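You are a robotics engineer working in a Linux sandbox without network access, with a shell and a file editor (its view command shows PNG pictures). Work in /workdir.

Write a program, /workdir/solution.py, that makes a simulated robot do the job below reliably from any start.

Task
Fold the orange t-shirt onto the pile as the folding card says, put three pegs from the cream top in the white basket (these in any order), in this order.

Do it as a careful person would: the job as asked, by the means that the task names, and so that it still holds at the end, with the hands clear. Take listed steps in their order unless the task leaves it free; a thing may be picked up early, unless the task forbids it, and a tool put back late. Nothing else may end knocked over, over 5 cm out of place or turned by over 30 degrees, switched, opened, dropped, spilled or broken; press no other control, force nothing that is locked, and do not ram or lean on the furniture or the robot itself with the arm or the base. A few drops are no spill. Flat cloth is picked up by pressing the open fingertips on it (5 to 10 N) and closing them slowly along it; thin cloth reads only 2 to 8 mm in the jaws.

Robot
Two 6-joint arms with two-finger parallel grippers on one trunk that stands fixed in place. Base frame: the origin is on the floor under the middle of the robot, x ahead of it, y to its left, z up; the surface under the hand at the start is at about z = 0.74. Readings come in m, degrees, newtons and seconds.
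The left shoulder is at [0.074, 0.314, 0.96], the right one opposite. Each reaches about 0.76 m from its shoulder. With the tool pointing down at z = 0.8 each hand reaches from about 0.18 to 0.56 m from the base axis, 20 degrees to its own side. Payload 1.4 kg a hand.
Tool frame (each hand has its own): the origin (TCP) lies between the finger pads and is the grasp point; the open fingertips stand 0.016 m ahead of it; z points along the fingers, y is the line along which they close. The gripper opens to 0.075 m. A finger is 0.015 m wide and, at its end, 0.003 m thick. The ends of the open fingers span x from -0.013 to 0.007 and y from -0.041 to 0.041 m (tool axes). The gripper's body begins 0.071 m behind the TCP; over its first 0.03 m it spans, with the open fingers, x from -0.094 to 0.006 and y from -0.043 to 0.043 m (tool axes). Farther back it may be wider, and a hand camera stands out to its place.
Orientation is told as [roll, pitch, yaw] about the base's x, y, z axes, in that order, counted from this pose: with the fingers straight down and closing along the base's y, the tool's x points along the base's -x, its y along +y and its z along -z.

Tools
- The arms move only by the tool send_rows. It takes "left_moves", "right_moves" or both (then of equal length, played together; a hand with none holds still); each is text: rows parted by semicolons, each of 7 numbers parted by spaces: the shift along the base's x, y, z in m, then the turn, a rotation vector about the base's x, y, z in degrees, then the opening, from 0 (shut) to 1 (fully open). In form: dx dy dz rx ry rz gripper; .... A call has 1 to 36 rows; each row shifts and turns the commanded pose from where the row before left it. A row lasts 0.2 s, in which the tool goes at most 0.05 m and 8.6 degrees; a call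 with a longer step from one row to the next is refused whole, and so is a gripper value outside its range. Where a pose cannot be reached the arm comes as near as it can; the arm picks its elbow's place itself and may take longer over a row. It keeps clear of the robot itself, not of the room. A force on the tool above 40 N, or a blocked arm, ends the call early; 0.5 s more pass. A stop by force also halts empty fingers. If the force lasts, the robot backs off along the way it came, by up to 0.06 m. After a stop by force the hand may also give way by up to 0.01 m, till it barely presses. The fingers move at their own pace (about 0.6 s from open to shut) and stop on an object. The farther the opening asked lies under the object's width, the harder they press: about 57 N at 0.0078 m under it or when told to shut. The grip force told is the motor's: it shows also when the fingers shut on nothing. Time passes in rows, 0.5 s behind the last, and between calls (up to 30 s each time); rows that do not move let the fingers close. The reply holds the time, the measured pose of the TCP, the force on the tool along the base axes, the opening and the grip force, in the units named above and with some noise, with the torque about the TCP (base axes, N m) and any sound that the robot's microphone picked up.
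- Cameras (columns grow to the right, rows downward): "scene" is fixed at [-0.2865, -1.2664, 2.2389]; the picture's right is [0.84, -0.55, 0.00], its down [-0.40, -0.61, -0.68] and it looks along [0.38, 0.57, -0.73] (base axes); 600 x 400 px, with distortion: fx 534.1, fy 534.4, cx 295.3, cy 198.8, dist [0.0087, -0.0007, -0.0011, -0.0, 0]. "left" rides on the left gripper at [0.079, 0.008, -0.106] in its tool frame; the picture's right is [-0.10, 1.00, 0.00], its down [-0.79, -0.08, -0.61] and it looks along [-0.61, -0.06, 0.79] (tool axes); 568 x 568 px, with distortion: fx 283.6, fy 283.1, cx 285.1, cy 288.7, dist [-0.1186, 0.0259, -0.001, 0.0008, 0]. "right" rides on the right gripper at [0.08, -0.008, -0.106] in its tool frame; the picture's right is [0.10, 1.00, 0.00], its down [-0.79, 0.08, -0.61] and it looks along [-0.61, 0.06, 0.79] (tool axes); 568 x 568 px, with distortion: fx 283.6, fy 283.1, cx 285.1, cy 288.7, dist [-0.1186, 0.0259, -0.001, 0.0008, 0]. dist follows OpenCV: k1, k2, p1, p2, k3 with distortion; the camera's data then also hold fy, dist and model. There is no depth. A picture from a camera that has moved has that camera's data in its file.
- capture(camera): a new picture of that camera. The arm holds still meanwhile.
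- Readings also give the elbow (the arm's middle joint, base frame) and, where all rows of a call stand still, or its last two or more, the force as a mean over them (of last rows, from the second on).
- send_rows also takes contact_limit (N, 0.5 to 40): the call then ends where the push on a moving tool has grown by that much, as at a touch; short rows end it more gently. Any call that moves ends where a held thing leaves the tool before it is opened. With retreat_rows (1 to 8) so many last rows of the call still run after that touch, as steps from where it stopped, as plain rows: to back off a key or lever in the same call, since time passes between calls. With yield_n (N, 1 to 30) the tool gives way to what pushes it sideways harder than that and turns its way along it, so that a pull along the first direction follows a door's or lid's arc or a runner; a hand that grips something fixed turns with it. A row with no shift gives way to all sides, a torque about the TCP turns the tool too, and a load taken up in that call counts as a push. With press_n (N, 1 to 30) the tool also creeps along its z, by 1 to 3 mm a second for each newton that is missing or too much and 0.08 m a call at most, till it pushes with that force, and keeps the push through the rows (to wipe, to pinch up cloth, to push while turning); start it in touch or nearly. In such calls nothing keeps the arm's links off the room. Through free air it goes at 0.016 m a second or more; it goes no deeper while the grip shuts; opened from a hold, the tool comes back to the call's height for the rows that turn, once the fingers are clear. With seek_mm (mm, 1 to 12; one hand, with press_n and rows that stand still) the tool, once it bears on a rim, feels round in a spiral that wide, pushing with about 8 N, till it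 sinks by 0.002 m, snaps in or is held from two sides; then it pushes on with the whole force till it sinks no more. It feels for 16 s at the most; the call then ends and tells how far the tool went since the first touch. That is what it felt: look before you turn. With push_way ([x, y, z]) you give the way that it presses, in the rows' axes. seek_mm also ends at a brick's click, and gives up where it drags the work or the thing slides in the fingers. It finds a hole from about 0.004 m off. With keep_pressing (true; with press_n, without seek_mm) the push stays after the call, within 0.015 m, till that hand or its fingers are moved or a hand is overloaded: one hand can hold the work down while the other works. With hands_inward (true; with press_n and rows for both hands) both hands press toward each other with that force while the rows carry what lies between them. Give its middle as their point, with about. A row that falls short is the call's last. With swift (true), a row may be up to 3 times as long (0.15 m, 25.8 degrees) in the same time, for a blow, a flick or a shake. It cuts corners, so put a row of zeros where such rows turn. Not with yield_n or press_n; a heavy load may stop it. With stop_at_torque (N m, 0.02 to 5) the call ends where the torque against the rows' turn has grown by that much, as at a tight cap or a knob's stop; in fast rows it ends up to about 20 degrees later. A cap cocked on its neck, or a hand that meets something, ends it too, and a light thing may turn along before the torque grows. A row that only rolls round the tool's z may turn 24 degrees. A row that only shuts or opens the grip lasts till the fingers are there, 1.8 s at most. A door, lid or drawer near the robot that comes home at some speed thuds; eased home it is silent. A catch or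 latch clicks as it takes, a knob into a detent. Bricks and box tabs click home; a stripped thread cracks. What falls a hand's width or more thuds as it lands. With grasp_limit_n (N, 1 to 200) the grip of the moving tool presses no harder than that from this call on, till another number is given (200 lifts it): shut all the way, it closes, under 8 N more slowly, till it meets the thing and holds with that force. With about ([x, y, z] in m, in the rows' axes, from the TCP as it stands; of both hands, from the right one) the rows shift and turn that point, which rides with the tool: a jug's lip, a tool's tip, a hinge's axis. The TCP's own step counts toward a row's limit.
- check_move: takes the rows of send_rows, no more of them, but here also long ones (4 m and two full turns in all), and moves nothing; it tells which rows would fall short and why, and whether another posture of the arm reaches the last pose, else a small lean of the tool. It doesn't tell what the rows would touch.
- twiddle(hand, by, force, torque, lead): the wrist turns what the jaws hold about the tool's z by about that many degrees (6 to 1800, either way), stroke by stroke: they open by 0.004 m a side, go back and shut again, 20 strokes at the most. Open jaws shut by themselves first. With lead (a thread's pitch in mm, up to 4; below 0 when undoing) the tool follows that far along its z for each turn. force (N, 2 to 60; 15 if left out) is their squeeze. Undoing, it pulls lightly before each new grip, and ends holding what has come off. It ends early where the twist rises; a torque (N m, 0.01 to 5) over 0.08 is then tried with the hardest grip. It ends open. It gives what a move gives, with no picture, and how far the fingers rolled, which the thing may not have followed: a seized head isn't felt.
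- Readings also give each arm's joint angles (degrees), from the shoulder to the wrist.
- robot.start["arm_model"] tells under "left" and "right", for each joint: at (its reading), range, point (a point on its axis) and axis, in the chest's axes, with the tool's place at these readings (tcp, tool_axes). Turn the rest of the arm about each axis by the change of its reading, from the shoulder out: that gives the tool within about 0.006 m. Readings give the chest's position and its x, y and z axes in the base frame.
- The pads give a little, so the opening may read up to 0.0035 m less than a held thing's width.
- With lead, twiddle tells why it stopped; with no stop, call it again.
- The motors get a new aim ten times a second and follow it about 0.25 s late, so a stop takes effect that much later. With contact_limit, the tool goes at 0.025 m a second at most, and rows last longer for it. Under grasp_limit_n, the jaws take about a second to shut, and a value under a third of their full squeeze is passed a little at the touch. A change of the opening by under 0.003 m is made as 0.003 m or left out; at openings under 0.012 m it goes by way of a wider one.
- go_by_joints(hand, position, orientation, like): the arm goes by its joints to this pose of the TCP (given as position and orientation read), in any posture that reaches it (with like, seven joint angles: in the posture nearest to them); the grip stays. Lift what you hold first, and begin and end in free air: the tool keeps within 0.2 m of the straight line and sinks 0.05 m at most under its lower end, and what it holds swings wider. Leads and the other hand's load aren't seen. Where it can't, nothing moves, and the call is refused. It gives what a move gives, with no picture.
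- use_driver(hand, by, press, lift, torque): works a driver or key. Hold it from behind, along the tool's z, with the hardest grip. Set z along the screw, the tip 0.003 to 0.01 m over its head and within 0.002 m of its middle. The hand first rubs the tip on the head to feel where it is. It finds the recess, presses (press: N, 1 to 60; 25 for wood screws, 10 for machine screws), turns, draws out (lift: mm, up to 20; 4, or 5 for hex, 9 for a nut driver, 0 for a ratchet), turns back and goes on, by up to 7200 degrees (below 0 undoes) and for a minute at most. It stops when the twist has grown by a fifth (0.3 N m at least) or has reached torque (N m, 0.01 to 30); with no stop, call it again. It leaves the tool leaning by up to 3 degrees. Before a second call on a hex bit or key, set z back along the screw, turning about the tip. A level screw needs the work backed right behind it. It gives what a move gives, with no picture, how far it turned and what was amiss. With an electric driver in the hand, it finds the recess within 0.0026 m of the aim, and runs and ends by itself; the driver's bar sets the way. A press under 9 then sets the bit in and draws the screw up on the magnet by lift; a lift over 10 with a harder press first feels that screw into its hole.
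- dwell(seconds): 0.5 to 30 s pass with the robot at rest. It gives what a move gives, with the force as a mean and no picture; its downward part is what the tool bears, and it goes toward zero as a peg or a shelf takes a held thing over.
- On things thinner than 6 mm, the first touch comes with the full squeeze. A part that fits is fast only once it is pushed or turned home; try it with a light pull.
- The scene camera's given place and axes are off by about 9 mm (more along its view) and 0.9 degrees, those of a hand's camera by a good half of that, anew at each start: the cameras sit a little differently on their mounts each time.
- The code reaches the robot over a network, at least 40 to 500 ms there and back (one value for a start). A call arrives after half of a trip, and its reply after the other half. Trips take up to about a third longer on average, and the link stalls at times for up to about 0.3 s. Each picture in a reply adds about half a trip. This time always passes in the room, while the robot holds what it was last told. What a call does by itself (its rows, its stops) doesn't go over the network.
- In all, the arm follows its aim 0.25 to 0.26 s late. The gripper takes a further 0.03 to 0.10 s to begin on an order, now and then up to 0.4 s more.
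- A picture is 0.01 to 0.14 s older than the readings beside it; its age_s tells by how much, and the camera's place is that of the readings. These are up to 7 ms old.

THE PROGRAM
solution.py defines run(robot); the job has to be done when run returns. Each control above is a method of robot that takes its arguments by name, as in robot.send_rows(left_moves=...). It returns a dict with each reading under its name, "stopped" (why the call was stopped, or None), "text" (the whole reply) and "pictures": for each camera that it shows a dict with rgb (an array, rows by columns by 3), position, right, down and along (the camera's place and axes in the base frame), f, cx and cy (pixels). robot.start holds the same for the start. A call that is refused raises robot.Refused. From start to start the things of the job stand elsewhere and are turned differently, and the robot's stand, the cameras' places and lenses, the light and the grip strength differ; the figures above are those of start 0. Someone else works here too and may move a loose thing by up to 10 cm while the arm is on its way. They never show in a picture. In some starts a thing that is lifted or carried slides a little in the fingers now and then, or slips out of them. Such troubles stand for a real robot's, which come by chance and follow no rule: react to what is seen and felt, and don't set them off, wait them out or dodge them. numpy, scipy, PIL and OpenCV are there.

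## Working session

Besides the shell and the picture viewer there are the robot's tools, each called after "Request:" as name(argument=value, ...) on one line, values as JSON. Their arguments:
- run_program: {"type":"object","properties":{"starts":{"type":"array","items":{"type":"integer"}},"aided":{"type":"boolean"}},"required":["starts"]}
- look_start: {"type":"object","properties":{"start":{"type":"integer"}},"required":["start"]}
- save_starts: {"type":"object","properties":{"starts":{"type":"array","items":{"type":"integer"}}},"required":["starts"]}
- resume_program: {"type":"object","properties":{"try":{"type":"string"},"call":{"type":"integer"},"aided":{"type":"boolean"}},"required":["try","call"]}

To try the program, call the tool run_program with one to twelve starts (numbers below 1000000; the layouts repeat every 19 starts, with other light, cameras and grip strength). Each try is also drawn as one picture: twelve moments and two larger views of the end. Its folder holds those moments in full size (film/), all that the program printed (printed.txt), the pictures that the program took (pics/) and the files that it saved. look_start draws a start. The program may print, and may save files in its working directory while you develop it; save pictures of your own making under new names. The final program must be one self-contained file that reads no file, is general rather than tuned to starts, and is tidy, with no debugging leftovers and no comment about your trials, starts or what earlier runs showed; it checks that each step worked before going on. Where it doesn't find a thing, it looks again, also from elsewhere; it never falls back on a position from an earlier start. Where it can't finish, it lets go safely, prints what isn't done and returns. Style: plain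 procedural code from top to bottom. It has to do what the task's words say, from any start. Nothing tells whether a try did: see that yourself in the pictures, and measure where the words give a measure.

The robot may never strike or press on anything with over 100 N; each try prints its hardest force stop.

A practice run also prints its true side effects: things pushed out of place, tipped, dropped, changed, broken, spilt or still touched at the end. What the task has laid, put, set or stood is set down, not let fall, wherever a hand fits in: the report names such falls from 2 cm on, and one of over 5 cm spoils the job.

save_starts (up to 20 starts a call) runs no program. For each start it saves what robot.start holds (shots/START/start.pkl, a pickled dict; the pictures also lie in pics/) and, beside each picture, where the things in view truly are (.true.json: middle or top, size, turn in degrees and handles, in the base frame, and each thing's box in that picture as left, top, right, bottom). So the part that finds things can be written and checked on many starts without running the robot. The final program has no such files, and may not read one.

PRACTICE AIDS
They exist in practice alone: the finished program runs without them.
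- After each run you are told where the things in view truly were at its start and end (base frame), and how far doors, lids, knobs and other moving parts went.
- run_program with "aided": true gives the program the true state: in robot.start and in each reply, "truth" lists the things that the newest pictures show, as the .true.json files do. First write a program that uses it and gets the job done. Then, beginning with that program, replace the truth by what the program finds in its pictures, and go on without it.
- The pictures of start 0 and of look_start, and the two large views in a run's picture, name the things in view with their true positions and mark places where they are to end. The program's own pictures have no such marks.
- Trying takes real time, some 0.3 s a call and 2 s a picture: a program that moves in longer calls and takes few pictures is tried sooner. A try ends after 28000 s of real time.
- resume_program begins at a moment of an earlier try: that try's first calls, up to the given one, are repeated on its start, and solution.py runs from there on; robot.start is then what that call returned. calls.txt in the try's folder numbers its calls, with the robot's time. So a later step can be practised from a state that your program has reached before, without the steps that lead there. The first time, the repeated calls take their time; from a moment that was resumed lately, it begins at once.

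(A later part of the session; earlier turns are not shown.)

```bash
cd /workdir && cat consts.py cloth.py exp.py dev.py build.sh
```

```text
SHOULDERS = 0.4312
MIDDLE = np.array([0.22, 0.0])
HALF_WIDTH = 0.09
HALF_STRIP = np.vstack([[[0.0, 0.085], [0.42, 0.096]], HALF_OUTLINE[5:]])
STRIP = np.vstack([HALF_STRIP, (HALF_STRIP * [1, -1])[-2::-1]])
PACKET = np.array([[0, 0.094], [0.22, 0.094], [0.22, -0.094], [0, -0.094]])
PACKET_MIDDLE = np.array([0.10, 0.0])
PILE = np.array([[-0.1145, 0.0945], [0.1145, 0.0945], [0.1145, -0.0945], [-0.1145, -0.0945]])
PILE_TOP = TABLE + 0.042
STRIP_HEIGHTS = (TABLE + 0.004, TABLE + 0.006)
PACKET_HEIGHTS = (TABLE + 0.007, TABLE + 0.016)
PILE_HEIGHTS = (TABLE + 0.010, TABLE + 0.032)
PINCH = 0.036
PINCH_FORCE = 7.0
SLIDE_FORCE = 4.5
SHOULDER_GRIP = np.array([0.018, 0.068])
TRAIL = 0.04
SPRING_BACK = 0.012
BASKET = np.array([[-0.0975, 0.1075], [0.0975, 0.1075], [0.0975, -0.1075], [-0.0975, -0.1075]])
BASKET_FLOOR = TABLE + 0.004
BASKET_RIM = TABLE + 0.05
PEG = np.array([0.036, 0.0085])
PEG_OPENING = 0.042
VAR = {}


# ---------------------------------------------------------------- handling cloth

def level_pinch(job, hand, xy, yaw, end):
    """Tool axes that close along a level line across yaw, leaning about that line as little as the reach allows.

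    The wrist has to keep this yaw as far as the place end. Returns the lean and the axes, or None.
    """
    out, out_at_end = bearing(xy - job[hand]["base"]), bearing(end - job[hand]["base"])
    ways = [way for way in sorted((yaw, yaw + np.pi), key=lambda angle: abs(wrap(angle - out)))
            if abs(wrap(way - out_at_end)) < 1.85]
    for lean in np.arange(0, 0.73, 0.04):
        for way in ways:
            axes = tool_axes(way, lean * np.sign(np.cos(way - out)))
            if reaches(job, hand, at(xy, CLOTH), axes, 0.07) and reaches(job, hand, at(xy, CLOTH + 0.04), axes):
                return lean, axes
    return None


def lift_off(job, hands, height=0.04, grip=None):
    move(job, (0.03, {hand: within_reach(job, hand, job[hand]["goal"][0] + height * UP, job[hand]["goal"][1]) + (grip,)
                      for hand in hands}))


def rolled(axes, inward, roll):
    """The tool's axes with the outer finger lowered, so that it reaches the table beside the cloth."""
    return turn(roll * np.cross(at(inward, 0), UP)) @ axes


def lowest_corner(axes, opening=0.0):
    """How far the lowest corner of the fingertips lies under their middle."""
    return max(0.011 * axes[2, 0], -0.007 * axes[2, 0]) + abs(axes[2, 1]) * opening / 2


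def touch_down(job, places, force, floor=CLOTH, clearance=0.04):
    """Presses the fingertips down; places gives each hand (middle between the fingers, axes, opening in m)."""
    tips = {hand: at(xy, floor + lowest_corner(axes)) for hand, (xy, axes, _) in places.items()}
    move(job, (FAST, {hand: within_reach(job, hand, tips[hand] + clearance * UP, axes) + (opening / FULL_OPEN,)
                      for hand, (_, axes, opening) in places.items()}),
         (0.018, {hand: (tips[hand] + 0.018 * UP, axes, None) for hand, (_, axes, _) in places.items()}))
    say("above", *miss(job, places))
    trim(job, places)
    play(job, {hand: [(tips[hand] + z * UP, axes, opening / FULL_OPEN, share * force)
                      for z, share in ((0.011, 0), (0.005, 0), (0, 0.15), (0, 0.55), (0, 1))]
               for hand, (_, axes, opening) in places.items()})
    say("down", *miss(job, places))


def shut(job, hands, force):
    job["reply"] = job["robot"].send_rows(**{hand + "_moves": "0 0 0 0 0 0 0" for hand in hands}, grasp_limit_n=force)
    for hand in hands:
        job[hand]["grip"] = 0.0
        if job["reply"]["stopped"]:
            take_reading(job[hand], job["reply"], hand)
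            job[hand]["goal"] = true_pose(job, hand)


def holding(job, hands, least=0.0008):
    return all(job["reply"][hand + "_width"] > least for hand in hands)


def pinch(job, hands, grasp, least=0.0012, floor=CLOTH, clearance=0.04):
    """Pinches up cloth till each hand's jaws read at least so wide; grasp(hand, attempt) gives a place to press.

    A closing hand slides toward the finger that bears the load, so the other finger is set lower for the next attempt.
    """
    places, tilts, empty = {}, {hand: np.zeros(3) for hand in hands}, list(hands)
    for attempt in range(5):
        for hand in empty:
            xy, axes, opening = grasp(hand, attempt)
            places[hand] = (xy, turn(tilts[hand]) @ axes, opening)
        touch_down(job, {hand: places[hand] for hand in empty}, PINCH_FORCE, floor, clearance)
        before = {hand: true_pose(job, hand)[0] for hand in empty}
        shut(job, empty, 50)
        slack = [hand for hand in empty if job["reply"][hand + "_gripper_force"] < 25]
        if slack:
            shut(job, slack, 200)
        say("pinched", [job["reply"][hand + "_width"] for hand in empty], [job["reply"][hand + "_gripper_force"] for hand in empty], *miss(job, empty))
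        empty = [hand for hand in empty if not holding(job, [hand], max(0.0012, least * (1 - 0.12 * attempt)))]
        if not empty:
            return places
        for hand in empty:
            line = places[hand][1][:, 1]
            tilts[hand] += np.clip(5 * (true_pose(job, hand)[0] - before[hand]) @ line, -0.06, 0.06) * np.cross(line, UP)
        play(job, {hand: [job[hand]["goal"] + (share * places[hand][2] / FULL_OPEN, 2.0) for share in (0.4, 0.8, 1.2)]
                   for hand in empty})
        lift_off(job, empty, clearance)
    raise Trouble("the fingers do not get hold of the cloth")


def let_go(job, hands, onward, opening=0.3):
    """Opens the fingers a little and strokes the cloth that they held out flat."""
    here = {hand: job[hand]["goal"] for hand in hands}
    steps = ((0.001, 0.001), (0.003, 0.001), (0.005, 0.0), (0.015, 0.0), (0.028, 0.001), (0.04, 0.005), (0.048, 0.018),
             (0.048, 0.045))
    carry(job, {hand: [within_reach(job, hand, here[hand][0] + at(d * onward, z), here[hand][1], 0.4) + (opening,)
                       for d, z in steps] for hand in hands})


def feel_down(job, hand, tip, axes, grip, beyond=0.012):
    """Lowers the hand to this pose, or so much beyond it, and stops where it meets something."""
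    move(job, (0.025, {hand: (tip + 0.026 * UP, axes, grip)}))
    trim(job, [hand])
    play(job, {hand: [(tip + 0.02 * UP, axes, grip)]})
    for _ in range(3):
        heights = np.arange(min(true_pose(job, hand)[0][2], tip[2] + 0.02) - 0.003, tip[2] - beyond, -0.003)
        whole = len(heights) == 0 or play(job, {hand: [(at(tip, z), axes, grip) for z in heights]}, contact_limit=6)
        say("felt", whole, (true_pose(job, hand)[0] - tip) * 1000)
        if whole or true_pose(job, hand)[0][2] < tip[2] + 0.011:
            break


def put_down(job, hand, floor):
    """Lowers what the hand may still hold toward this level, opens the fingers and rises."""
    tip, axes = job[hand]["goal"]
    if job[hand]["grip"] == 0 and holding(job, [hand]):
        heights = np.arange(tip[2] - 0.005, floor, -0.005)
        play(job, {hand: [within_reach(job, hand, at(tip, z), axes) + (0.0,) for z in np.r_[tip[2], heights]]}, contact_limit=8)
    play(job, {hand: [job[hand]["goal"] + (0.5,)] * 3})
    lift_off(job, [hand], max(0.0, TABLE + 0.12 - job[hand]["goal"][0][2]))


def frame_at(middle, angle, own_middle=MIDDLE):
    return np.r_[middle - own_middle[0] * heading(angle), angle]


def frames_between(first, last, own_middle=MIDDLE, lead=lambda share: share):
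    """Frames that take the cloth's middle from one to the other while it turns evenly."""
    swing = wrap(last[2] - first[2])
    a, b = to_world(first, own_middle), to_world(last, own_middle)
    count = int(np.linalg.norm(b - a) / 0.02 + abs(swing) / 0.12) + 2
    return [frame_at(a + lead(share) * (b - a), first[2] + share * swing, own_middle) for share in np.linspace(0, 1, count)]


def slide(job, holds, frames, floor=CLOTH + 0.001, opening=0.008, clearance=0.04):
    """Presses on the cloth and slides it through the frames; holds gives each hand its spot, first yaw and lean."""
    def place(hand, frame, spot):
        _, yaw, lean = holds[hand]
        axes = turn([-SIDE[hand] * lean, 0, 0]) @ tool_axes(yaw + frame[2] - frames[0][2])
        return within_reach(job, hand, at(to_world(frame, spot), floor), axes, 0.8)

    first = {hand: place(hand, frames[0], holds[hand][0]) for hand in holds}
    touch_down(job, {hand: (tip[:2], axes, opening) for hand, (tip, axes) in first.items()}, SLIDE_FORCE, floor, clearance)
    paths = {hand: [place(hand, frame, to_frame(frames[0], first[hand][0])) + (opening / FULL_OPEN, SLIDE_FORCE)
                    for frame in frames[1:]] for hand in holds}
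    carry(job, paths)
    say("slid", *miss(job, holds))
    if max(np.linalg.norm(shortfall(job, hand)[:2]) for hand in holds) > 0.006:
        trim(job, holds, np.array([1, 1, 0]))
        play(job, {hand: path[-1:] for hand, path in paths.items()})
        say("slid", *miss(job, holds))
    for hand in holds:
        job[hand]["goal"] = true_pose(job, hand)
    lift_off(job, holds, clearance)


# ---------------------------------------------------------------- measuring cloth

def track(views, frame, outline, sides=None, heights=(CLOTH, CLOTH)):
    """Fits the frame so that the views show these sides of the outline; also returns how many edge points agree."""
    seen = []
    for view in views:
        points, normals = edges_on_table(view, *heights)
        rays = points - view["place"]
        seen.append((points, normals, rays, (rays ** 2).sum(1) / -rays[:, 2] / view["f"]))
    prior = np.r_[0.04, 0.04, 0.15, [0.004] * 3 * len(views)] ** -2.0
    x = np.zeros(len(prior))
    for near in (0.04, 0.03, 0.02, 0.02, 0.012, 0.008, 0.005, 0.003, 0.002):
        normal, pull, agreeing = np.diag(prior), -x * prior, 0
        for k, (points, normals, rays, pixel) in enumerate(seen):
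            error, facing, gap = match_outline(frame + x[:3], outline, points, normals, sides)
            lever = points[:, :2] - frame[:2] - x[:2]
            slope = np.zeros((len(points), len(x)))
            slope[:, :3] = -np.c_[facing, lever[:, 0] * facing[:, 1] - lever[:, 1] * facing[:, 0]]
            slope[:, 3 + 3 * k:6 + 3 * k] = np.cross(rays, np.c_[facing, -(facing * rays[:, :2]).sum(1) / rays[:, 2]])
            error = error + slope[:, 3:] @ x[3:]
            weight = 1 / (1 + (gap / (near + 2 * pixel)) ** 2) ** 2 / (4 * pixel + 1.5 * near) ** 2
            normal += slope.T @ (slope * weight[:, None])
            pull -= slope.T @ (error * weight)
            agreeing += int((gap < near + 2 * pixel).sum())
        x += np.linalg.solve(normal, pull)
    return frame + x[:3], agreeing


def find_near(job, views, frame, outline, z):
    """The frame, turned by no more than 45 degrees from this one, where the views show this outline off the pile."""
    angles = np.degrees(frame[2]) + np.arange(-45, 46, 5)
    found, seen = find_shape(views, orange_votes, outline, angles, z, to_world(job["pile"], PILE))
    say("near", seen, (found - frame) * 1000)
    if seen < 0.4:
        raise Trouble("the t-shirt does not lie as it should")
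    return found


def overview(job, xy):
    """Pictures of this place from both hands."""
    views = visit(job, {hand: ([max(xy[0] - 0.03, 0.26), xy[1] + SIDE[hand] * 0.13, 0.96], 0.0, 0.04) for hand in HANDS})
    keep(*views)
    return views


def look_at(job, hand, xy, yaw=None, height=0.34):
    """A picture that shows this place clear of the fingers, from about so high over the table."""
    yaw = bearing(xy - job[hand]["base"]) if yaw is None else yaw
    for lean in np.arange(0, 1.2, 0.04):
        high = height * min(1.0, 1.25 - 0.8 * lean)
        axes = tool_axes(yaw, lean)
        tip = at(xy - high * np.tan(min(lean + 0.22, 1.0)) * heading(yaw), TABLE + high) + axes @ [-0.08, 0, 0.106 + TIP]
        if reaches(job, hand, tip, axes, 0.08):
            break
    tip, axes = within_reach(job, hand, at(tip, max(tip[2], TABLE + 0.1)), axes)
    travel(job, {hand: (tip, axes, 1.0)})
    view = look(job, hand)
    keep(view)
    return view


def clip_outline(outline, side, limit):
    """The outline with what lies beyond v = side * limit folded away."""
    points = []
    for a, b in zip(outline, np.roll(outline, -1, 0)):
        da, db = side * a[1] - limit, side * b[1] - limit
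        if da <= 0:
            points.append(a)
        if da * db < 0:
            points.append(a + (b - a) * da / (da - db))
    return np.array(points)


def sides_within(outline, side, limit):
    return np.minimum(side * outline[:, 1], side * np.roll(outline, -1, 0)[:, 1]) < limit - 1e-6


def fold_line(views, frame, side, length=0.42, heights=STRIP_HEIGHTS):
    """How far from the frame's middle line the folded edge on this side lies, as a function of u."""
    found = []
    for view in views:
        points, normals = edges_on_table(view, *heights)
        uv = to_frame(frame, points) * [1, side]
        found.append(uv[(side * normals @ heading(frame[2] + np.pi / 2) > 0.85) & (uv[:, 0] > 0.02)
                        & (uv[:, 0] < length - 0.02) & (np.abs(uv[:, 1] - HALF_WIDTH) < 0.045)])
    u, v = np.vstack(found).T
    if len(u) < 15:
        raise Trouble("a folded edge is not to be seen")
    line = np.array([0.0, np.median(v)])
    for near in (0.03, 0.015, 0.008, 0.005):
        line = np.polyfit(u, v, 1, w=1 / (1 + ((v - np.polyval(line, u)) / near) ** 2))
    return np.poly1d(line)


def filled(outline):
    """Points all over a shape, no more than about 3 cm apart."""
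    rim = np.vstack([np.linspace(a, b, int(np.linalg.norm(b - a) / 0.03) + 2)[:-1]
                     for a, b in zip(outline, np.roll(outline, -1, 0))])
    middle = rim.mean(0)
    return np.vstack([middle + share * (rim - middle) for share in (1.0, 0.8, 0.55, 0.3)])


def clearance(things, points):
    """The least distance from these points to the things, each a frame with its half length and half width."""
    gaps = [np.abs(to_frame(frame, points)) - half for frame, half in things]
    return min([np.min(np.linalg.norm(np.maximum(gap, 0), axis=1) + np.minimum(gap.max(1), 0)) for gap in gaps] + [1.0])


def crowding(job, things, points):
    """0 where these points lie on the table and well off the things, and growing quickly where they do not."""
    return 30 * (max(0.0, 0.02 - clearance(things, points)) + max(0.0, job["edge"] + 0.005 - points[:, 0].min()))


def strain(job, poses):
    """How far the hands have to lean and fall short for these poses."""
    worst = 0.0
    for hand, (tip, axes) in poses.items():
        place, leaned = within_reach(job, hand, tip, axes, 0.7)
        if inverse(job[hand], place, leaned)[1] < 0.07:
            return np.inf
        worst = max(worst, np.linalg.norm(turn_vector(leaned @ axes.T)) + 40 * np.linalg.norm(place - tip))
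    return worst


BASE = {"shoulder roll": 0.06, "h": 0.22, "landing": 0.288, "power": 3.0, "spread": 0.004, "lift": 0.10, "tow u": 0.11, "off": 0.005, "twist z": 0.006, "cloth": True}
VARIANTS = {}


def run(robot):
    job = begin(robot)
    VAR.update(BASE, **VARIANTS.get(start_number(), {}))
    say("variant", VAR)
    shirt = survey(job)
    job["true0"] = truth_frame(truth("orange t-shirt"))
    stage("around")
    find_things(job, shirt)
    say("ROUGH PILE", (job["pile"] - true_pile(job)) * 1000)
    mark(job, "survey", shirt=shirt)
    if VAR["cloth"]:
        strip, width = turn_strip(job, fold_sides(job, shirt))
        mark(job, "turned", shirt=strip)
        lay_on_pile(job, half_fold(job, strip, width))
    gather_pegs(job)
    park(job, HANDS)


# ================================================================ development only
import os, pickle, time, sys, traceback
np.set_printoptions(precision=4, suppress=True, linewidth=200)
LOG, T0, JOB = [], time.time(), {}
def say(*a):
    with open("say.txt", "a") as f: print(*a, file=f)
class Spy:
    def __init__(self, robot):
        self.robot, self.start, self.n, self.refused = robot, robot.start, 0, robot.Refused
        self.Refused = robot.Refused
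        LOG.append(("start", {}, robot.start))
    def __getattr__(self, name):
        def call(**kw):
            r = getattr(self.robot, name)(**kw); self.n += 1
            LOG.append((name, kw, r))
            if "t" in r:
                extra = [l for l in r["text"].split("\n") if any(w in l for w in ("reach", "sound", "heard", "itself", "left the", "slid"))]
                say(f"  #{self.n} {name} {[k for k in kw if 'moves' not in k]} t={r['t']} wall={time.time()-T0:.0f} stop={r['stopped']}", *[f"| {h[0]} {r[h+'_position']} F{r[h+'_force']} w{r[h+'_width']} {r[h+'_gripper_force']}" for h in HANDS if h + "_moves" in kw], *extra)
            return r
        return call
def start_number():
    return int(os.getcwd().split("start")[-1].split("_")[0])
def truth(name):
    for _, _, r in LOG[::-1]:
        for t in r.get("truth", []):
            if t["name"] == name and "centre" in t: return t
def truth_frame(T):
    c = np.array(T['own_corners'])[:, :2]; o = (c[0] + c[1]) / 2; u = (c[2] + c[3]) / 2 - o
    v = (c[0] - c[1]) + (c[3] - c[2]); u2 = np.array([v[1], -v[0]]); u = u2 * np.sign(u2 @ u)
    return np.r_[o, bearing(u)]
SHOTS, STAGE = [], ["survey"]
def stage(tag): STAGE[0] = tag
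def snap(job, tag, *names):
    for n in names: keep(look(job, n), tag=tag)
def keep(*views, tag=None):
    for v in views: SHOTS.append((tag or STAGE[0], {k: x for k, x in v.items() if k not in ("smooth", "edges", "tint")}))
def miss(job, hands):
    out = []
    for h in hands:
        tip, axes = true_pose(job, h)
        out += [h[0], np.round((tip - job[h]["goal"][0]) * 1000, 1), "rot", np.round(np.degrees(axes.T @ turn_vector(axes @ job[h]["goal"][1].T)), 1)]
    return out
def as_mine(job, t, turn_by=0):
    return np.r_[to_world(job["first"], to_frame(job["true0"], np.array((t.get("centre") or t["top"])[:2]))), wrap(np.radians(t["yaw"] + turn_by) + wrap(job["first"][2] - job["true0"][2]))]
def all_truth(): return [t for _, _, r in LOG for t in r.get("truth", [])]
def true_pile(job):
    T = [t for t in all_truth() if t["name"] == "folded orange t-shirt" and "centre" in t and t["centre"][2] > 0.76]
    return as_mine(job, T[-1], 90) if T and "true0" in job else np.zeros(3)
def true_on_pile():
    A = [t for t in all_truth() if "centre" in t]; P = [t for t in A if t["name"] == "folded orange t-shirt" and t["centre"][2] > .76]; S = [t for t in A if t["name"] == "orange t-shirt"][-1]
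    if not P: return None
    f = np.r_[P[-1]["centre"][:2], np.radians(P[-1]["yaw"] + 90)]; C = 1000 * to_frame(f, np.array(S["corners"])); C = C[np.argsort(np.arctan2(C[:, 1], C[:, 0]))]
    return (1000 * to_frame(f, np.array(S["centre"]))).round().tolist(), round(1000 * bearing(C[1] - C[0] + C[2] - C[3])), round(1000 * (bearing(C[3] - C[0]) - np.pi / 2)), "top", round(1000 * (S["top_z"] - .782))
def true_peg(job, found):
    T = [as_mine(job, t) for t in LOG[-1][2].get("truth", []) if t["name"] == "peg"]
    return min([(found - t)[:2] * 1000 for t in T], key=np.linalg.norm) if T else None
def mark(job, tag, **extra):
    state = {k: v for k, v in job.items() if k not in ("robot", "reply", "opening views")}
    pickle.dump((job["robot"].n, state, extra), open(f"mark_{tag}.pkl", "wb"))
    say("MARK", tag, "call", job["robot"].n)
_run = run
def run(robot):
    try:
        _run(Spy(robot))
    except Exception:
        say(traceback.format_exc()); print(traceback.format_exc()[-300:])
    finally:
        pickle.dump(SHOTS, open("shots.pkl", "wb"))
        pickle.dump([(a, b, {k: v for k, v in c.items() if k != "pictures"}) for a, b, c in LOG], open("log.pkl", "wb"))
def mock_patch(m):
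    global track, fold_line, find_shape, blue_things
    fold_line = lambda *a, **k: np.poly1d([0.092])
    track = lambda views, frame, *a, **k: (frame, 100)
    _find = find_shape
    find_shape = lambda views, votes, outline, *a: (m.pile, 1.0) if outline is PILE else (m.basket, 1.0) if outline is BASKET else _find(views, votes, outline, *a)
    blue_things = lambda view: [(p.copy(), PEG) for p in m.pegs] + m.trays
    global unfolded_parts, print_patches, find_near, within_reach, true_on_pile
    unfolded_parts = lambda *a: {}
    true_on_pile = lambda: 0
    print_patches = lambda view, f, z: np.c_[np.full(6, 0.07 + 0.01 * (z > 0.79)), np.linspace(-0.06, 0.06, 6), [1, 2, 3, 1, 2, 3]]
    find_near = lambda job, views, frame, *a: frame
    _within = within_reach
    def within_reach(job, hand, tip, axes, *a):
        out = _within(job, hand, tip, axes, *a); caller = sys._getframe(1).f_code.co_name; gap = np.linalg.norm(out[0] - tip)
        if gap > 0.005 and caller in ("place", "pose", "fold_over", "half_fold", "shoulder_grasp", "pat"):
            m.short[STAGE[0], caller, hand] = max(round(gap * 1000), m.short.get((STAGE[0], caller, hand), 0))
        return out
    m.short = {}
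    global set_down
    _set = set_down
    def set_down(job, *a):
        p = _set(job, *a); m.pegs[m.last] = p.copy(); return p
    global pick_peg
    _pick = pick_peg
    def pick_peg(job, hand, peg):
        m.last = int(np.argmin([np.linalg.norm((p - peg)[:2]) for p in m.pegs])); m.width = 0.012; return _pick(job, hand, peg)
cat core.py consts.py cloth.py see.py fold.py half.py xfer.py pegs.py ${1:-exp.py} dev.py > solution.py
```

```bash
cd /workdir && cat see.py fold.py half.py
```

```text
# ---------------------------------------------------------------- finding the basket and the pegs

def tint(view):
    """How much bluer each pixel is than the cream table top."""
    if "tint" not in view:
        r, g, b = np.moveaxis(np.log(smooth(view) + 4), -1, 0)
        blue = b - (r + g) / 2
        view["tint"] = blue - np.percentile(blue[bare_mask(view) > 0], 30)
    return view["tint"]


def white_votes(view):
    bare = cv2.erode(bare_mask(view), np.ones((7, 7), np.uint8))
    return np.clip((cv2.GaussianBlur(tint(view), (0, 0), 1.5) - 0.055) / 0.03, -1, 1) * bare - orange_mask(view)


def blue_things(view, z=TABLE):
    """Each blue thing that the picture shows on this level: its frame, its half length and half width."""
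    blue = (tint(view) > 0.55) & (smooth(view)[..., 2] > 1.15 * smooth(view)[..., 1])
    _, labels, stats, _ = cv2.connectedComponentsWithStats(
        cv2.morphologyEx(blue.astype(np.uint8), cv2.MORPH_CLOSE, np.ones((5, 5), np.uint8)))
    things = []
    for label, (left, top, width, height, area) in enumerate(stats[1:], 1):
        if area < 40 or min(left, top) < 2 or left + width > labels.shape[1] - 2 or top + height > labels.shape[0] - 2:
            continue
        points = on_level(view, sight_lines(view, np.argwhere(labels == label)[:, ::-1]), z + 0.007)[:, :2]
        frame = np.r_[points.mean(0), bearing(np.linalg.eigh(np.cov(points.T))[1][:, 1])]
        low, high = np.percentile(to_frame(frame, points), [0.5, 99.5], axis=0)
        if np.linalg.norm(at(frame, z) - view["place"]) < 0.7:
            things.append((np.r_[to_world(frame, (low + high) / 2), frame[2]], (high - low) / 2))
    return things


def find_pegs(views):
    """The pegs' frames, best seen first, and the other blue things."""
    things = [thing for view in views for thing in blue_things(view)]
    others = [(frame, half) for frame, half in things if 0.03 < half[1] and half[0] < 0.12]
    pegs = []
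    for frame, half in sorted(things, key=lambda thing: abs(thing[1][0] - PEG[0]) + abs(thing[1][1] - PEG[1])):
        known = others + [(peg, PEG) for peg in pegs]
        if 0.018 < half[0] < 0.052 and half[1] < 0.022 and clearance(known, frame[None, :2]) > 0.01:
            pegs.append(frame)
    return pegs, others


def look_around(job, round_):
    """Pictures of the table to the left and to the right of the shirt's first place; other ones in each round."""
    y = to_world(job["first"], MIDDLE)[1]
    sides = {"left": min(y + 0.5, 0.42), "right": y - 0.42}
    views = []
    for x, z, inward, yaw in (((0.29, 1.0, 0.04, 0.0), (0.44, 0.97, -0.04, 0.0)),
                              ((0.3, 1.0, 0.2, 0.0), (0.36, 0.98, -0.02, -0.45)))[round_ % 2]:
        travel(job, {hand: within_reach(job, hand, np.array([x, sides[hand] - SIDE[hand] * inward, z]),
                                        tool_axes(SIDE[hand] * yaw)) + (1.0,) for hand in HANDS})
        views += [look(job, hand) for hand in HANDS]
    keep(*views)
    return views


def find_basket(job, views):
    """The basket's frame and how well it is seen. The cards behind the pile are white too and are left out."""
    cards = to_world(np.r_[to_world(job["first"], MIDDLE), 0], [[-2, -0.1], [2, -0.1], [2, -2], [-2, -2]])
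    return find_shape(views, white_votes, BASKET, range(0, 180, 5), BASKET_RIM, cards)


def find_things(job, shirt):
    """Finds the pile, the basket and the pegs."""
    views = []
    for round_ in range(2):
        views += look_around(job, round_)
        pile, pile_seen = find_shape(views, orange_votes, PILE, range(-45, 46, 5), TABLE + 0.025, to_world(shirt, OUTLINE))
        job["pile"] = track(views, pile, PILE, heights=PILE_HEIGHTS)[0]
        job["basket"], basket_seen = find_basket(job, views)
        job["pegs"], job["others"] = find_pegs(views)
        say("THINGS", pile_seen, basket_seen, job["pile"], job["basket"], job["pegs"], len(job["others"]))
        if pile_seen > 0.55 and basket_seen > 0.65 and len(job["pegs"]) >= 3:
            break
    if pile_seen < 0.4:
        raise Trouble("the pile is not to be seen")


def things_on_table(job):
    return [(job["pile"], PILE[1]), (job["basket"], BASKET[1])] + [(peg, PEG) for peg in job["pegs"]] + job["others"]


# ---------------------------------------------------------------- finding the shirt and the pile

def find_shirt(job):
    """The flat shirt's rough frame and the pictures that show it."""
    views = []
    for x, y, z, yaw, lean in ((0.3, 0.195, 1.02, 0.35, 0.25), (0.36, 0.3, 1.04, 0.0, 0.35), (0.28, 0.36, 1.04, 0.7, 0.3)):
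        views += visit(job, {hand: ([x, SIDE[hand] * y - 0.075, z], -SIDE[hand] * yaw - 0.05, lean) for hand in HANDS})
        shirt, seen = find_shape(views, orange_votes, OUTLINE, range(0, 360, 5), CLOTH)
        say("shirt seen", seen)
        if seen > 0.5:
            return shirt, views
    raise Trouble("the t-shirt is not to be seen")


def survey(job):
    """Finds the flat shirt and calibrates arms and cameras on it."""
    shirt, views = find_shirt(job)
    shirt, agreeing = calibrate(job, views, shirt)
    x, y = to_world(shirt, [0.23, 0.0])
    for dx, dy, z, yaw, lean in ((-0.10, 0.36, 0.98, 1.2, 0.2), (0.0, 0.2, 0.87, 1.0, 0.2), (-0.13, 0.15, 0.86, 0.0, 0.0),
                                 (-0.12, 0.16, 0.93, -0.5, 0.0)):
        views += visit(job, {hand: ([x + dx, y + SIDE[hand] * dy, z], -SIDE[hand] * yaw, lean) for hand in HANDS})
        if yaw > 1.1:
            views.append(look(job, "scene"))
    shirt, agreeing = calibrate(job, views, shirt)
    spots = {hand: within_reach(job, hand, at([x - 0.08, y + SIDE[hand] * 0.12], CLOTH), tool_axes(0.0)) for hand in HANDS}
    touch_down(job, {hand: (tip[:2], axes, 0.0) for hand, (tip, axes) in spots.items()}, 8.0)
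    for _ in range(3):
        light = [hand for hand in HANDS if job["reply"][hand + "_force"][2] < 6.5]
        if light:
            play(job, {hand: [(job[hand]["goal"][0] - 0.008 * UP, job[hand]["goal"][1], 0.0, 8.0)] for hand in light})
    shirt, agreeing = calibrate(job, views, shirt, [(hand, read_joints(job["reply"], hand)) for hand in HANDS])
    say("calibrated", agreeing, [true_pose(job, hand)[0] for hand in HANDS])
    lift_off(job, HANDS, 0.12)
    if sum(agreeing) < 400:
        raise Trouble("the t-shirt does not lie flat")
    job["first"], job["edge"] = shirt, to_world(shirt, OUTLINE)[:, 0].min() - 0.02
    return shirt


# ---------------------------------------------------------------- folding the sides in

# Where a side is pinched, how far inside that spot the pinch truly holds, and how far out the crease is to lie there.
HEM_GRASP = {"spot": np.array([0.013, 0.1525]), "hold": np.array([0.001, -0.032]), "crease": 0.085, "along": (-0.02, 0.2),
             "inward": np.array([0.0, -1.0]), "slants": (0.0, 0.2, -0.2, 0.4, -0.4), "rest": 0.007}
SLEEVE_GRASP = {"spot": np.array([0.3335, 0.2385]), "hold": np.array([0.003, -0.0385]), "crease": 0.098, "along": (0.24, 0.44),
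                "inward": np.array([-0.7, -0.7]), "slants": (0.28, 0.0, 0.5, -0.26, 0.7, -0.52), "rest": 0.016}


def flap_parts(shirt):
    """Which hand takes the hem's corner and which the sleeve's tip."""
    return dict(zip(HANDS, (SLEEVE_GRASP, HEM_GRASP) if np.sin(shirt[2]) > 0 else (HEM_GRASP, SLEEVE_GRASP)))


def flap_grasp(job, shirt, side, hand, part, attempt):
    """The pinch nearest to the hem's corner or the sleeve's tip that the hand reaches; farther in at each attempt."""
    best = (np.inf, None)
    end = to_world(shirt, (part["spot"] + part["hold"]) * [1, -side] + [0, side * (2 * part["crease"] - 0.04)])
    for inset in np.arange(0.012 * attempt, 0.06, 0.004):
        xy = to_world(shirt, (part["spot"] + inset * part["inward"]) * [1, side])
        for slant in part["slants"]:
            cost = 40 * inset + 0.7 * abs(slant - part["slants"][0])
            found = level_pinch(job, hand, xy, shirt[2] - side * slant, end) if cost < best[0] else None
            if found and cost + found[0] < best[0]:
                inward = found[1][:2, 1] * np.sign(found[1][:2, 1] @ (to_world(shirt, MIDDLE) - xy))
                best = (cost + found[0], (xy, rolled(found[1], inward, 0.05), PINCH))
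                note = (hand, inset, slant, "lean", round(np.degrees(found[0])), "yaw", round(np.degrees(bearing(found[1][:, 1])) - 90))  # dev
    if best[1] is None:
        raise Trouble("a side of the t-shirt is out of reach")
    say("grasp", *note)
    return best[1]


def fold_over(job, shirt, side, parts):
    """Lifts these parts of one side and lays them over onto the back; returns the frame that the shirt is drawn to."""
    flip = np.array([1, side])
    places = pinch(job, list(parts), lambda hand, attempt: flap_grasp(job, shirt, side, hand, parts[hand], attempt))
    paths = {hand: [] for hand in parts}
    for hand, part in parts.items():
        start = to_frame(shirt, true_pose(job, hand)[0]) * flip
        held = to_frame(shirt, places[hand][0]) * flip + part["hold"]
        axis, upright = part["crease"] + 0.010, tool_axes(bearing(places[hand][1][:, 1]) - np.pi / 2)
        for t in np.linspace(0.2, np.pi, 14):
            share = t / np.pi
            r = (start[1] - axis) * (1 - share) + max(held[1] - part["crease"], 0.02) * share
            uv = np.array([start[0] * (1 - share) + held[0] * share, axis + r * np.cos(t)])
            z = 0.007 + (0.7 * (1 - 0.28 * share) * r + 0.008) * np.sin(t) + (part["rest"] - 0.007) * share ** 3
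            axes = between((0, places[hand][1], 0), (0, upright, 0), share)[1]
            paths[hand].append(within_reach(job, hand, at(to_world(shirt, uv * flip), CLOTH + z), axes, 0.8) + (0.0,))
    carry(job, paths)
    say("end", *miss(job, parts))
    onward = -side * heading(shirt[2] + np.pi / 2)
    let_go(job, list(parts), onward)
    return shirt - np.r_[0.008 * onward, 0]


def unfolded_parts(views, shirt, side):
    """The parts of this side that still lie outside the crease, each with its outermost spot."""
    parts = {}
    for hand, part in flap_parts(shirt).items():
        points = grid(shirt, part["along"], sorted((side * 0.13, side * (part["spot"][1] + 0.02))), 0.004)
        votes = sum(sample(view, orange_votes(view), points, CLOTH + 0.005) for view in views)
        uv = to_frame(shirt, points[votes > 0.5]) * [1, side]
        say("unfolded", hand, len(uv))
        if len(uv) > 30:
            spot = uv[np.argmax(uv @ [-0.2 * (part is HEM_GRASP), 1])] + [0.01 * (part is HEM_GRASP), -0.014]
            parts[hand] = dict(part, spot=spot, inward=np.array([0.0, -1.0]))
    return parts


def fold_side(job, shirt, side, outline, sides=None):
    """Folds this side in till nothing of it lies outside; the shirt is then known by these sides of the outline."""
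    parts = flap_parts(shirt)
    for _ in range(3):
        shirt = fold_over(job, shirt, side, parts)
        views = overview(job, to_world(shirt, MIDDLE))
        shirt = track(views, shirt, outline, sides)[0]
        parts = unfolded_parts(views, shirt, side)
        if not parts:
            return shirt, views
    raise Trouble("a side of the t-shirt does not stay folded in")


def place_for_far_flap(job, shirt, side, shape):
    """A free place for the shirt, as near to the robot as can be, where both hands reach its far side."""
    home, square, best = to_world(shirt, MIDDLE), np.sign(np.sin(shirt[2])) * np.pi / 2, (np.inf, None)
    points = filled(shape)
    for swing in (0.0, 0.12, 0.24, 0.36):
        for y in home[1] + np.arange(-0.04, 0.201, 0.02):
            frame = frame_at([0.0, y], shirt[2] + wrap(square * (1 + swing / (np.pi / 2)) - shirt[2]))
            frame[0] += max(job["edge"] + 0.005, 0.218) - to_world(frame, shape)[:, 0].min()
            far = max(np.linalg.norm(to_world(frame, part["spot"] * [1, -side]) - job[hand]["base"])
                      for hand, part in flap_parts(frame).items())
            cost = (8 * max(far - 0.55, 0.0) + 0.6 * abs(y - home[1]) + 0.5 * swing
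                    + max(crowding(job, things_on_table(job), to_world(between, points)) for between in ((frame + shirt) / 2, frame)))
            best = min(best, (cost, frame), key=lambda pair: pair[0])
    say("far flap place", best[0], to_world(best[1], MIDDLE) - home, np.degrees(best[1][2]))
    return best[1]


def measure_strip(views, shirt):
    """The frame of the shirt with both sides folded in, from the middle of its hem along its middle line, and its
    width at the shoulders."""
    shirt = track(views, shirt, STRIP, heights=STRIP_HEIGHTS)[0]
    left, right = fold_line(views, shirt, 1), fold_line(views, shirt, -1)
    say("WIDTH", (left + right)([0, 0.42]))
    middle = (left - right) / 2
    return np.r_[to_world(shirt, [0, middle(0)]), shirt[2] + np.arctan(middle(1) - middle(0))], (left + right)(0.41)


def fold_sides(job, shirt):
    """Folds the near side in, draws the shirt nearer and folds the far side in."""
    stage("flat")
    views = overview(job, to_world(shirt, MIDDLE))
    shirt = track(views, find_near(job, views, shirt, OUTLINE, CLOTH), OUTLINE)[0]
    side = np.sign(to_frame(shirt, np.zeros(2))[1])
    rest = clip_outline(OUTLINE, side, 0.04)
    flat_sides = sides_within(rest, side, 0.04)
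    stage("near")
    shirt, views = fold_side(job, shirt, side, rest, flat_sides)
    near = fold_line(views, shirt, side)
    say("NEAR", near([0, 0.42]))
    mark(job, "near", shirt=shirt)
    goal = place_for_far_flap(job, shirt, side, clip_outline(OUTLINE, side, HALF_WIDTH))
    spots = {hand: 0.34 if part is SLEEVE_GRASP else 0.05 for hand, part in flap_parts(shirt).items()}
    slide(job, {hand: ([u, side * (near(u) - 0.03)], -SIDE[hand], 0.0) for hand, u in spots.items()}, frames_between(shirt, goal))
    stage("slid")
    shirt = track(overview(job, to_world(goal, MIDDLE)), goal, rest, flat_sides)[0]
    say("SLID", (shirt - goal) * 1000)
    mark(job, "slid", shirt=shirt)
    stage("far")
    shirt, views = fold_side(job, shirt, -side, STRIP)
    strip = measure_strip(views, shirt)[0]
    mark(job, "far", shirt=strip)
    return strip


# ---------------------------------------------------------------- folding along the length

def from_other_end(strip):
    """The strip's frame counted from the shoulders instead of the hem, or back again."""
    return np.r_[to_world(strip, [SHOULDERS, 0]), wrap(strip[2] + np.pi)]


def side_by_side(frame, u, z, lean=0.45, v=SHOULDER_GRIP[1]):
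    """Both hands over the strip's edges, leaning away from each other."""
    return {hand: (at(to_world(frame, [u, SIDE[hand] * v]), z), tool_axes(frame[2] - SIDE[hand] * np.pi / 2, lean))
            for hand in HANDS}


def turning_hands(first):
    """The hand nearer to the strip's shoulders and the one nearer to its hem."""
    return ("right", "left") if np.sin(first[2]) > 0 else ("left", "right")


def hem_hold(job, first, goal):
    """The spot, as near to the hem as the reach allows, by which to turn the strip, and how far off it comes to lie."""
    near, far = turning_hands(first)
    for spot in np.linspace([0.34, 0.045], [0.26, 0.01], 5) * [1, SIDE[near]]:
        distance = np.linalg.norm(to_world(goal, spot) - job[far]["base"])
        if distance < 0.63:
            break
    return spot, distance


def folding_place(job, first):
    """A free place for the strip, shoulders toward the robot, where both hands reach well."""
    home, best = to_world(first, MIDDLE), (np.inf, None)
    points = filled(STRIP)
    for angle in np.arange(-0.15, 0.46, 0.15) * -np.sign(home[1]):
        for y in home[1] + np.arange(-0.04, 0.161, 0.02) * -np.sign(home[1]):
            frame = frame_at([0.0, y], angle)
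            frame[0] += max(job["edge"] + 0.015 - to_world(frame, STRIP)[:, 0].min(),
                            0.25 - min(tip[0] for tip, _ in side_by_side(frame, SHOULDER_GRIP[0], CLOTH).values()))
            spot, distance = hem_hold(job, first, frame)
            cost = (0.3 * abs(angle) + 0.6 * abs(y - home[1]) + 2 * (0.34 - spot[0]) + 20 * max(distance - 0.63, 0.0)
                    + max(crowding(job, things_on_table(job), to_world(step, points)) for step in turning(first, frame)[3::3] + [frame]))
            if cost < best[0]:
                cost += max(strain(job, side_by_side(frame, SHOULDER_GRIP[0], CLOTH)), strain(job, side_by_side(frame, 0.33, CLOTH + 0.03)))
                best = min(best, (cost, frame), key=lambda pair: pair[0])
    if best[1] is None:
        raise Trouble("there is no place within reach to fold the t-shirt")
    say("folding place", best[0], best[1], to_world(best[1], MIDDLE) - home, hem_hold(job, first, best[1]))
    return best[1]


def turning(first, last):
    return frames_between(first, last, lead=lambda share: np.sin(share * np.pi / 2))


def steady_yaw(job, hand, spot, first, last):
    """The yaw to begin with so that the wrist has most room to turn with the cloth."""
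    return np.mean([bearing(to_world(frame, spot) - job[hand]["base"]) for frame in (first, last)]) - wrap(last[2] - first[2]) / 2


def turn_strip(job, strip):
    """Slides the strip round till its shoulders are toward the robot; returns its frame, counted from them, and their width."""
    strip = from_other_end(strip)
    goal = folding_place(job, strip)
    near, far = turning_hands(strip)
    spots = ((near, [0.11, SIDE[near] * 0.058], 0.4), (far, hem_hold(job, strip, goal)[0], 0.0))
    stage("turned")
    for _ in range(3):
        slide(job, {hand: (spot, steady_yaw(job, hand, spot, strip, goal), lean) for hand, spot, lean in spots},
              turning(strip, goal), CLOTH + 0.002)
        views = overview(job, to_world(goal, [0.12, 0]))
        strip, width = measure_strip(views, find_near(job, views, from_other_end(goal), STRIP, STRIP_HEIGHTS[1]))
        strip = from_other_end(strip)
        say("TURNED", (strip - goal) * 1000)
        if np.linalg.norm(strip[:2] - goal[:2]) < 0.045 and abs(wrap(strip[2] - goal[2])) < 0.2:
            return strip, width
    raise Trouble("the t-shirt does not turn round")


def shoulder_grasp(job, strip, v, hand, attempt):
    """A pinch of all layers at this hand's shoulder of the strip, leaning no more than the reach asks."""
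    poses = [side_by_side(strip, SHOULDER_GRIP[0] + 0.002 * attempt, CLOTH, lean, v)[hand] for lean in np.arange(0.42, 0.78, 0.04)]
    poses = [(tip, rolled(axes, heading(strip[2]), VAR["shoulder roll"])) for tip, axes in poses]
    tip, axes = within_reach(job, hand, *max(poses, key=lambda pose: min(inverse(job[hand], *pose)[1], 0.07)))
    return tip[:2], axes, 0.044


def half_fold(job, strip, width):
    """Lifts the shoulders, which draws the hem nearer, and lays them over the hem; returns the packet's frame."""
    v = np.clip(width / 2 - 0.025, 0.064, 0.074)
    pinch(job, HANDS, lambda hand, attempt: shoulder_grasp(job, strip, v, hand, attempt), 0.0024)
    held = {hand: true_pose(job, hand) for hand in HANDS}
    first = np.mean([to_frame(strip, tip)[0] for tip, _ in held.values()])
    landing = VAR["landing"]
    way = [(first, z) for z in np.linspace(0.014, VAR["h"], 9)]
    for share in np.sin(np.linspace(0, 1.2, 17)[1:]) / np.sin(1.2):
        way.append((first + share * (landing - first), 0.017 + (VAR["h"] - 0.017) * (1 - share ** VAR["power"])))
    paths = {hand: [] for hand in HANDS}
    for i, (u, z) in enumerate(way, 1):
        for hand, (tip, axes) in side_by_side(strip, u, CLOTH + z, 0.44, v + VAR["spread"] * min(i / 8, 1)).items():
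            axes = between(held[hand] + (0,), (tip, axes, 0), min(i / 4, 1))[1]
            paths[hand].append(within_reach(job, hand, tip, axes, 0.7) + (0.0,))
    if not (carry(job, paths) and holding(job, HANDS)):
        raise Trouble("the shoulders could not be laid over the hem")
    say("half end", *miss(job, HANDS))
    let_go(job, HANDS, heading(strip[2]))
    return np.r_[to_world(strip, [landing - 0.185, 0]), strip[2]]
```

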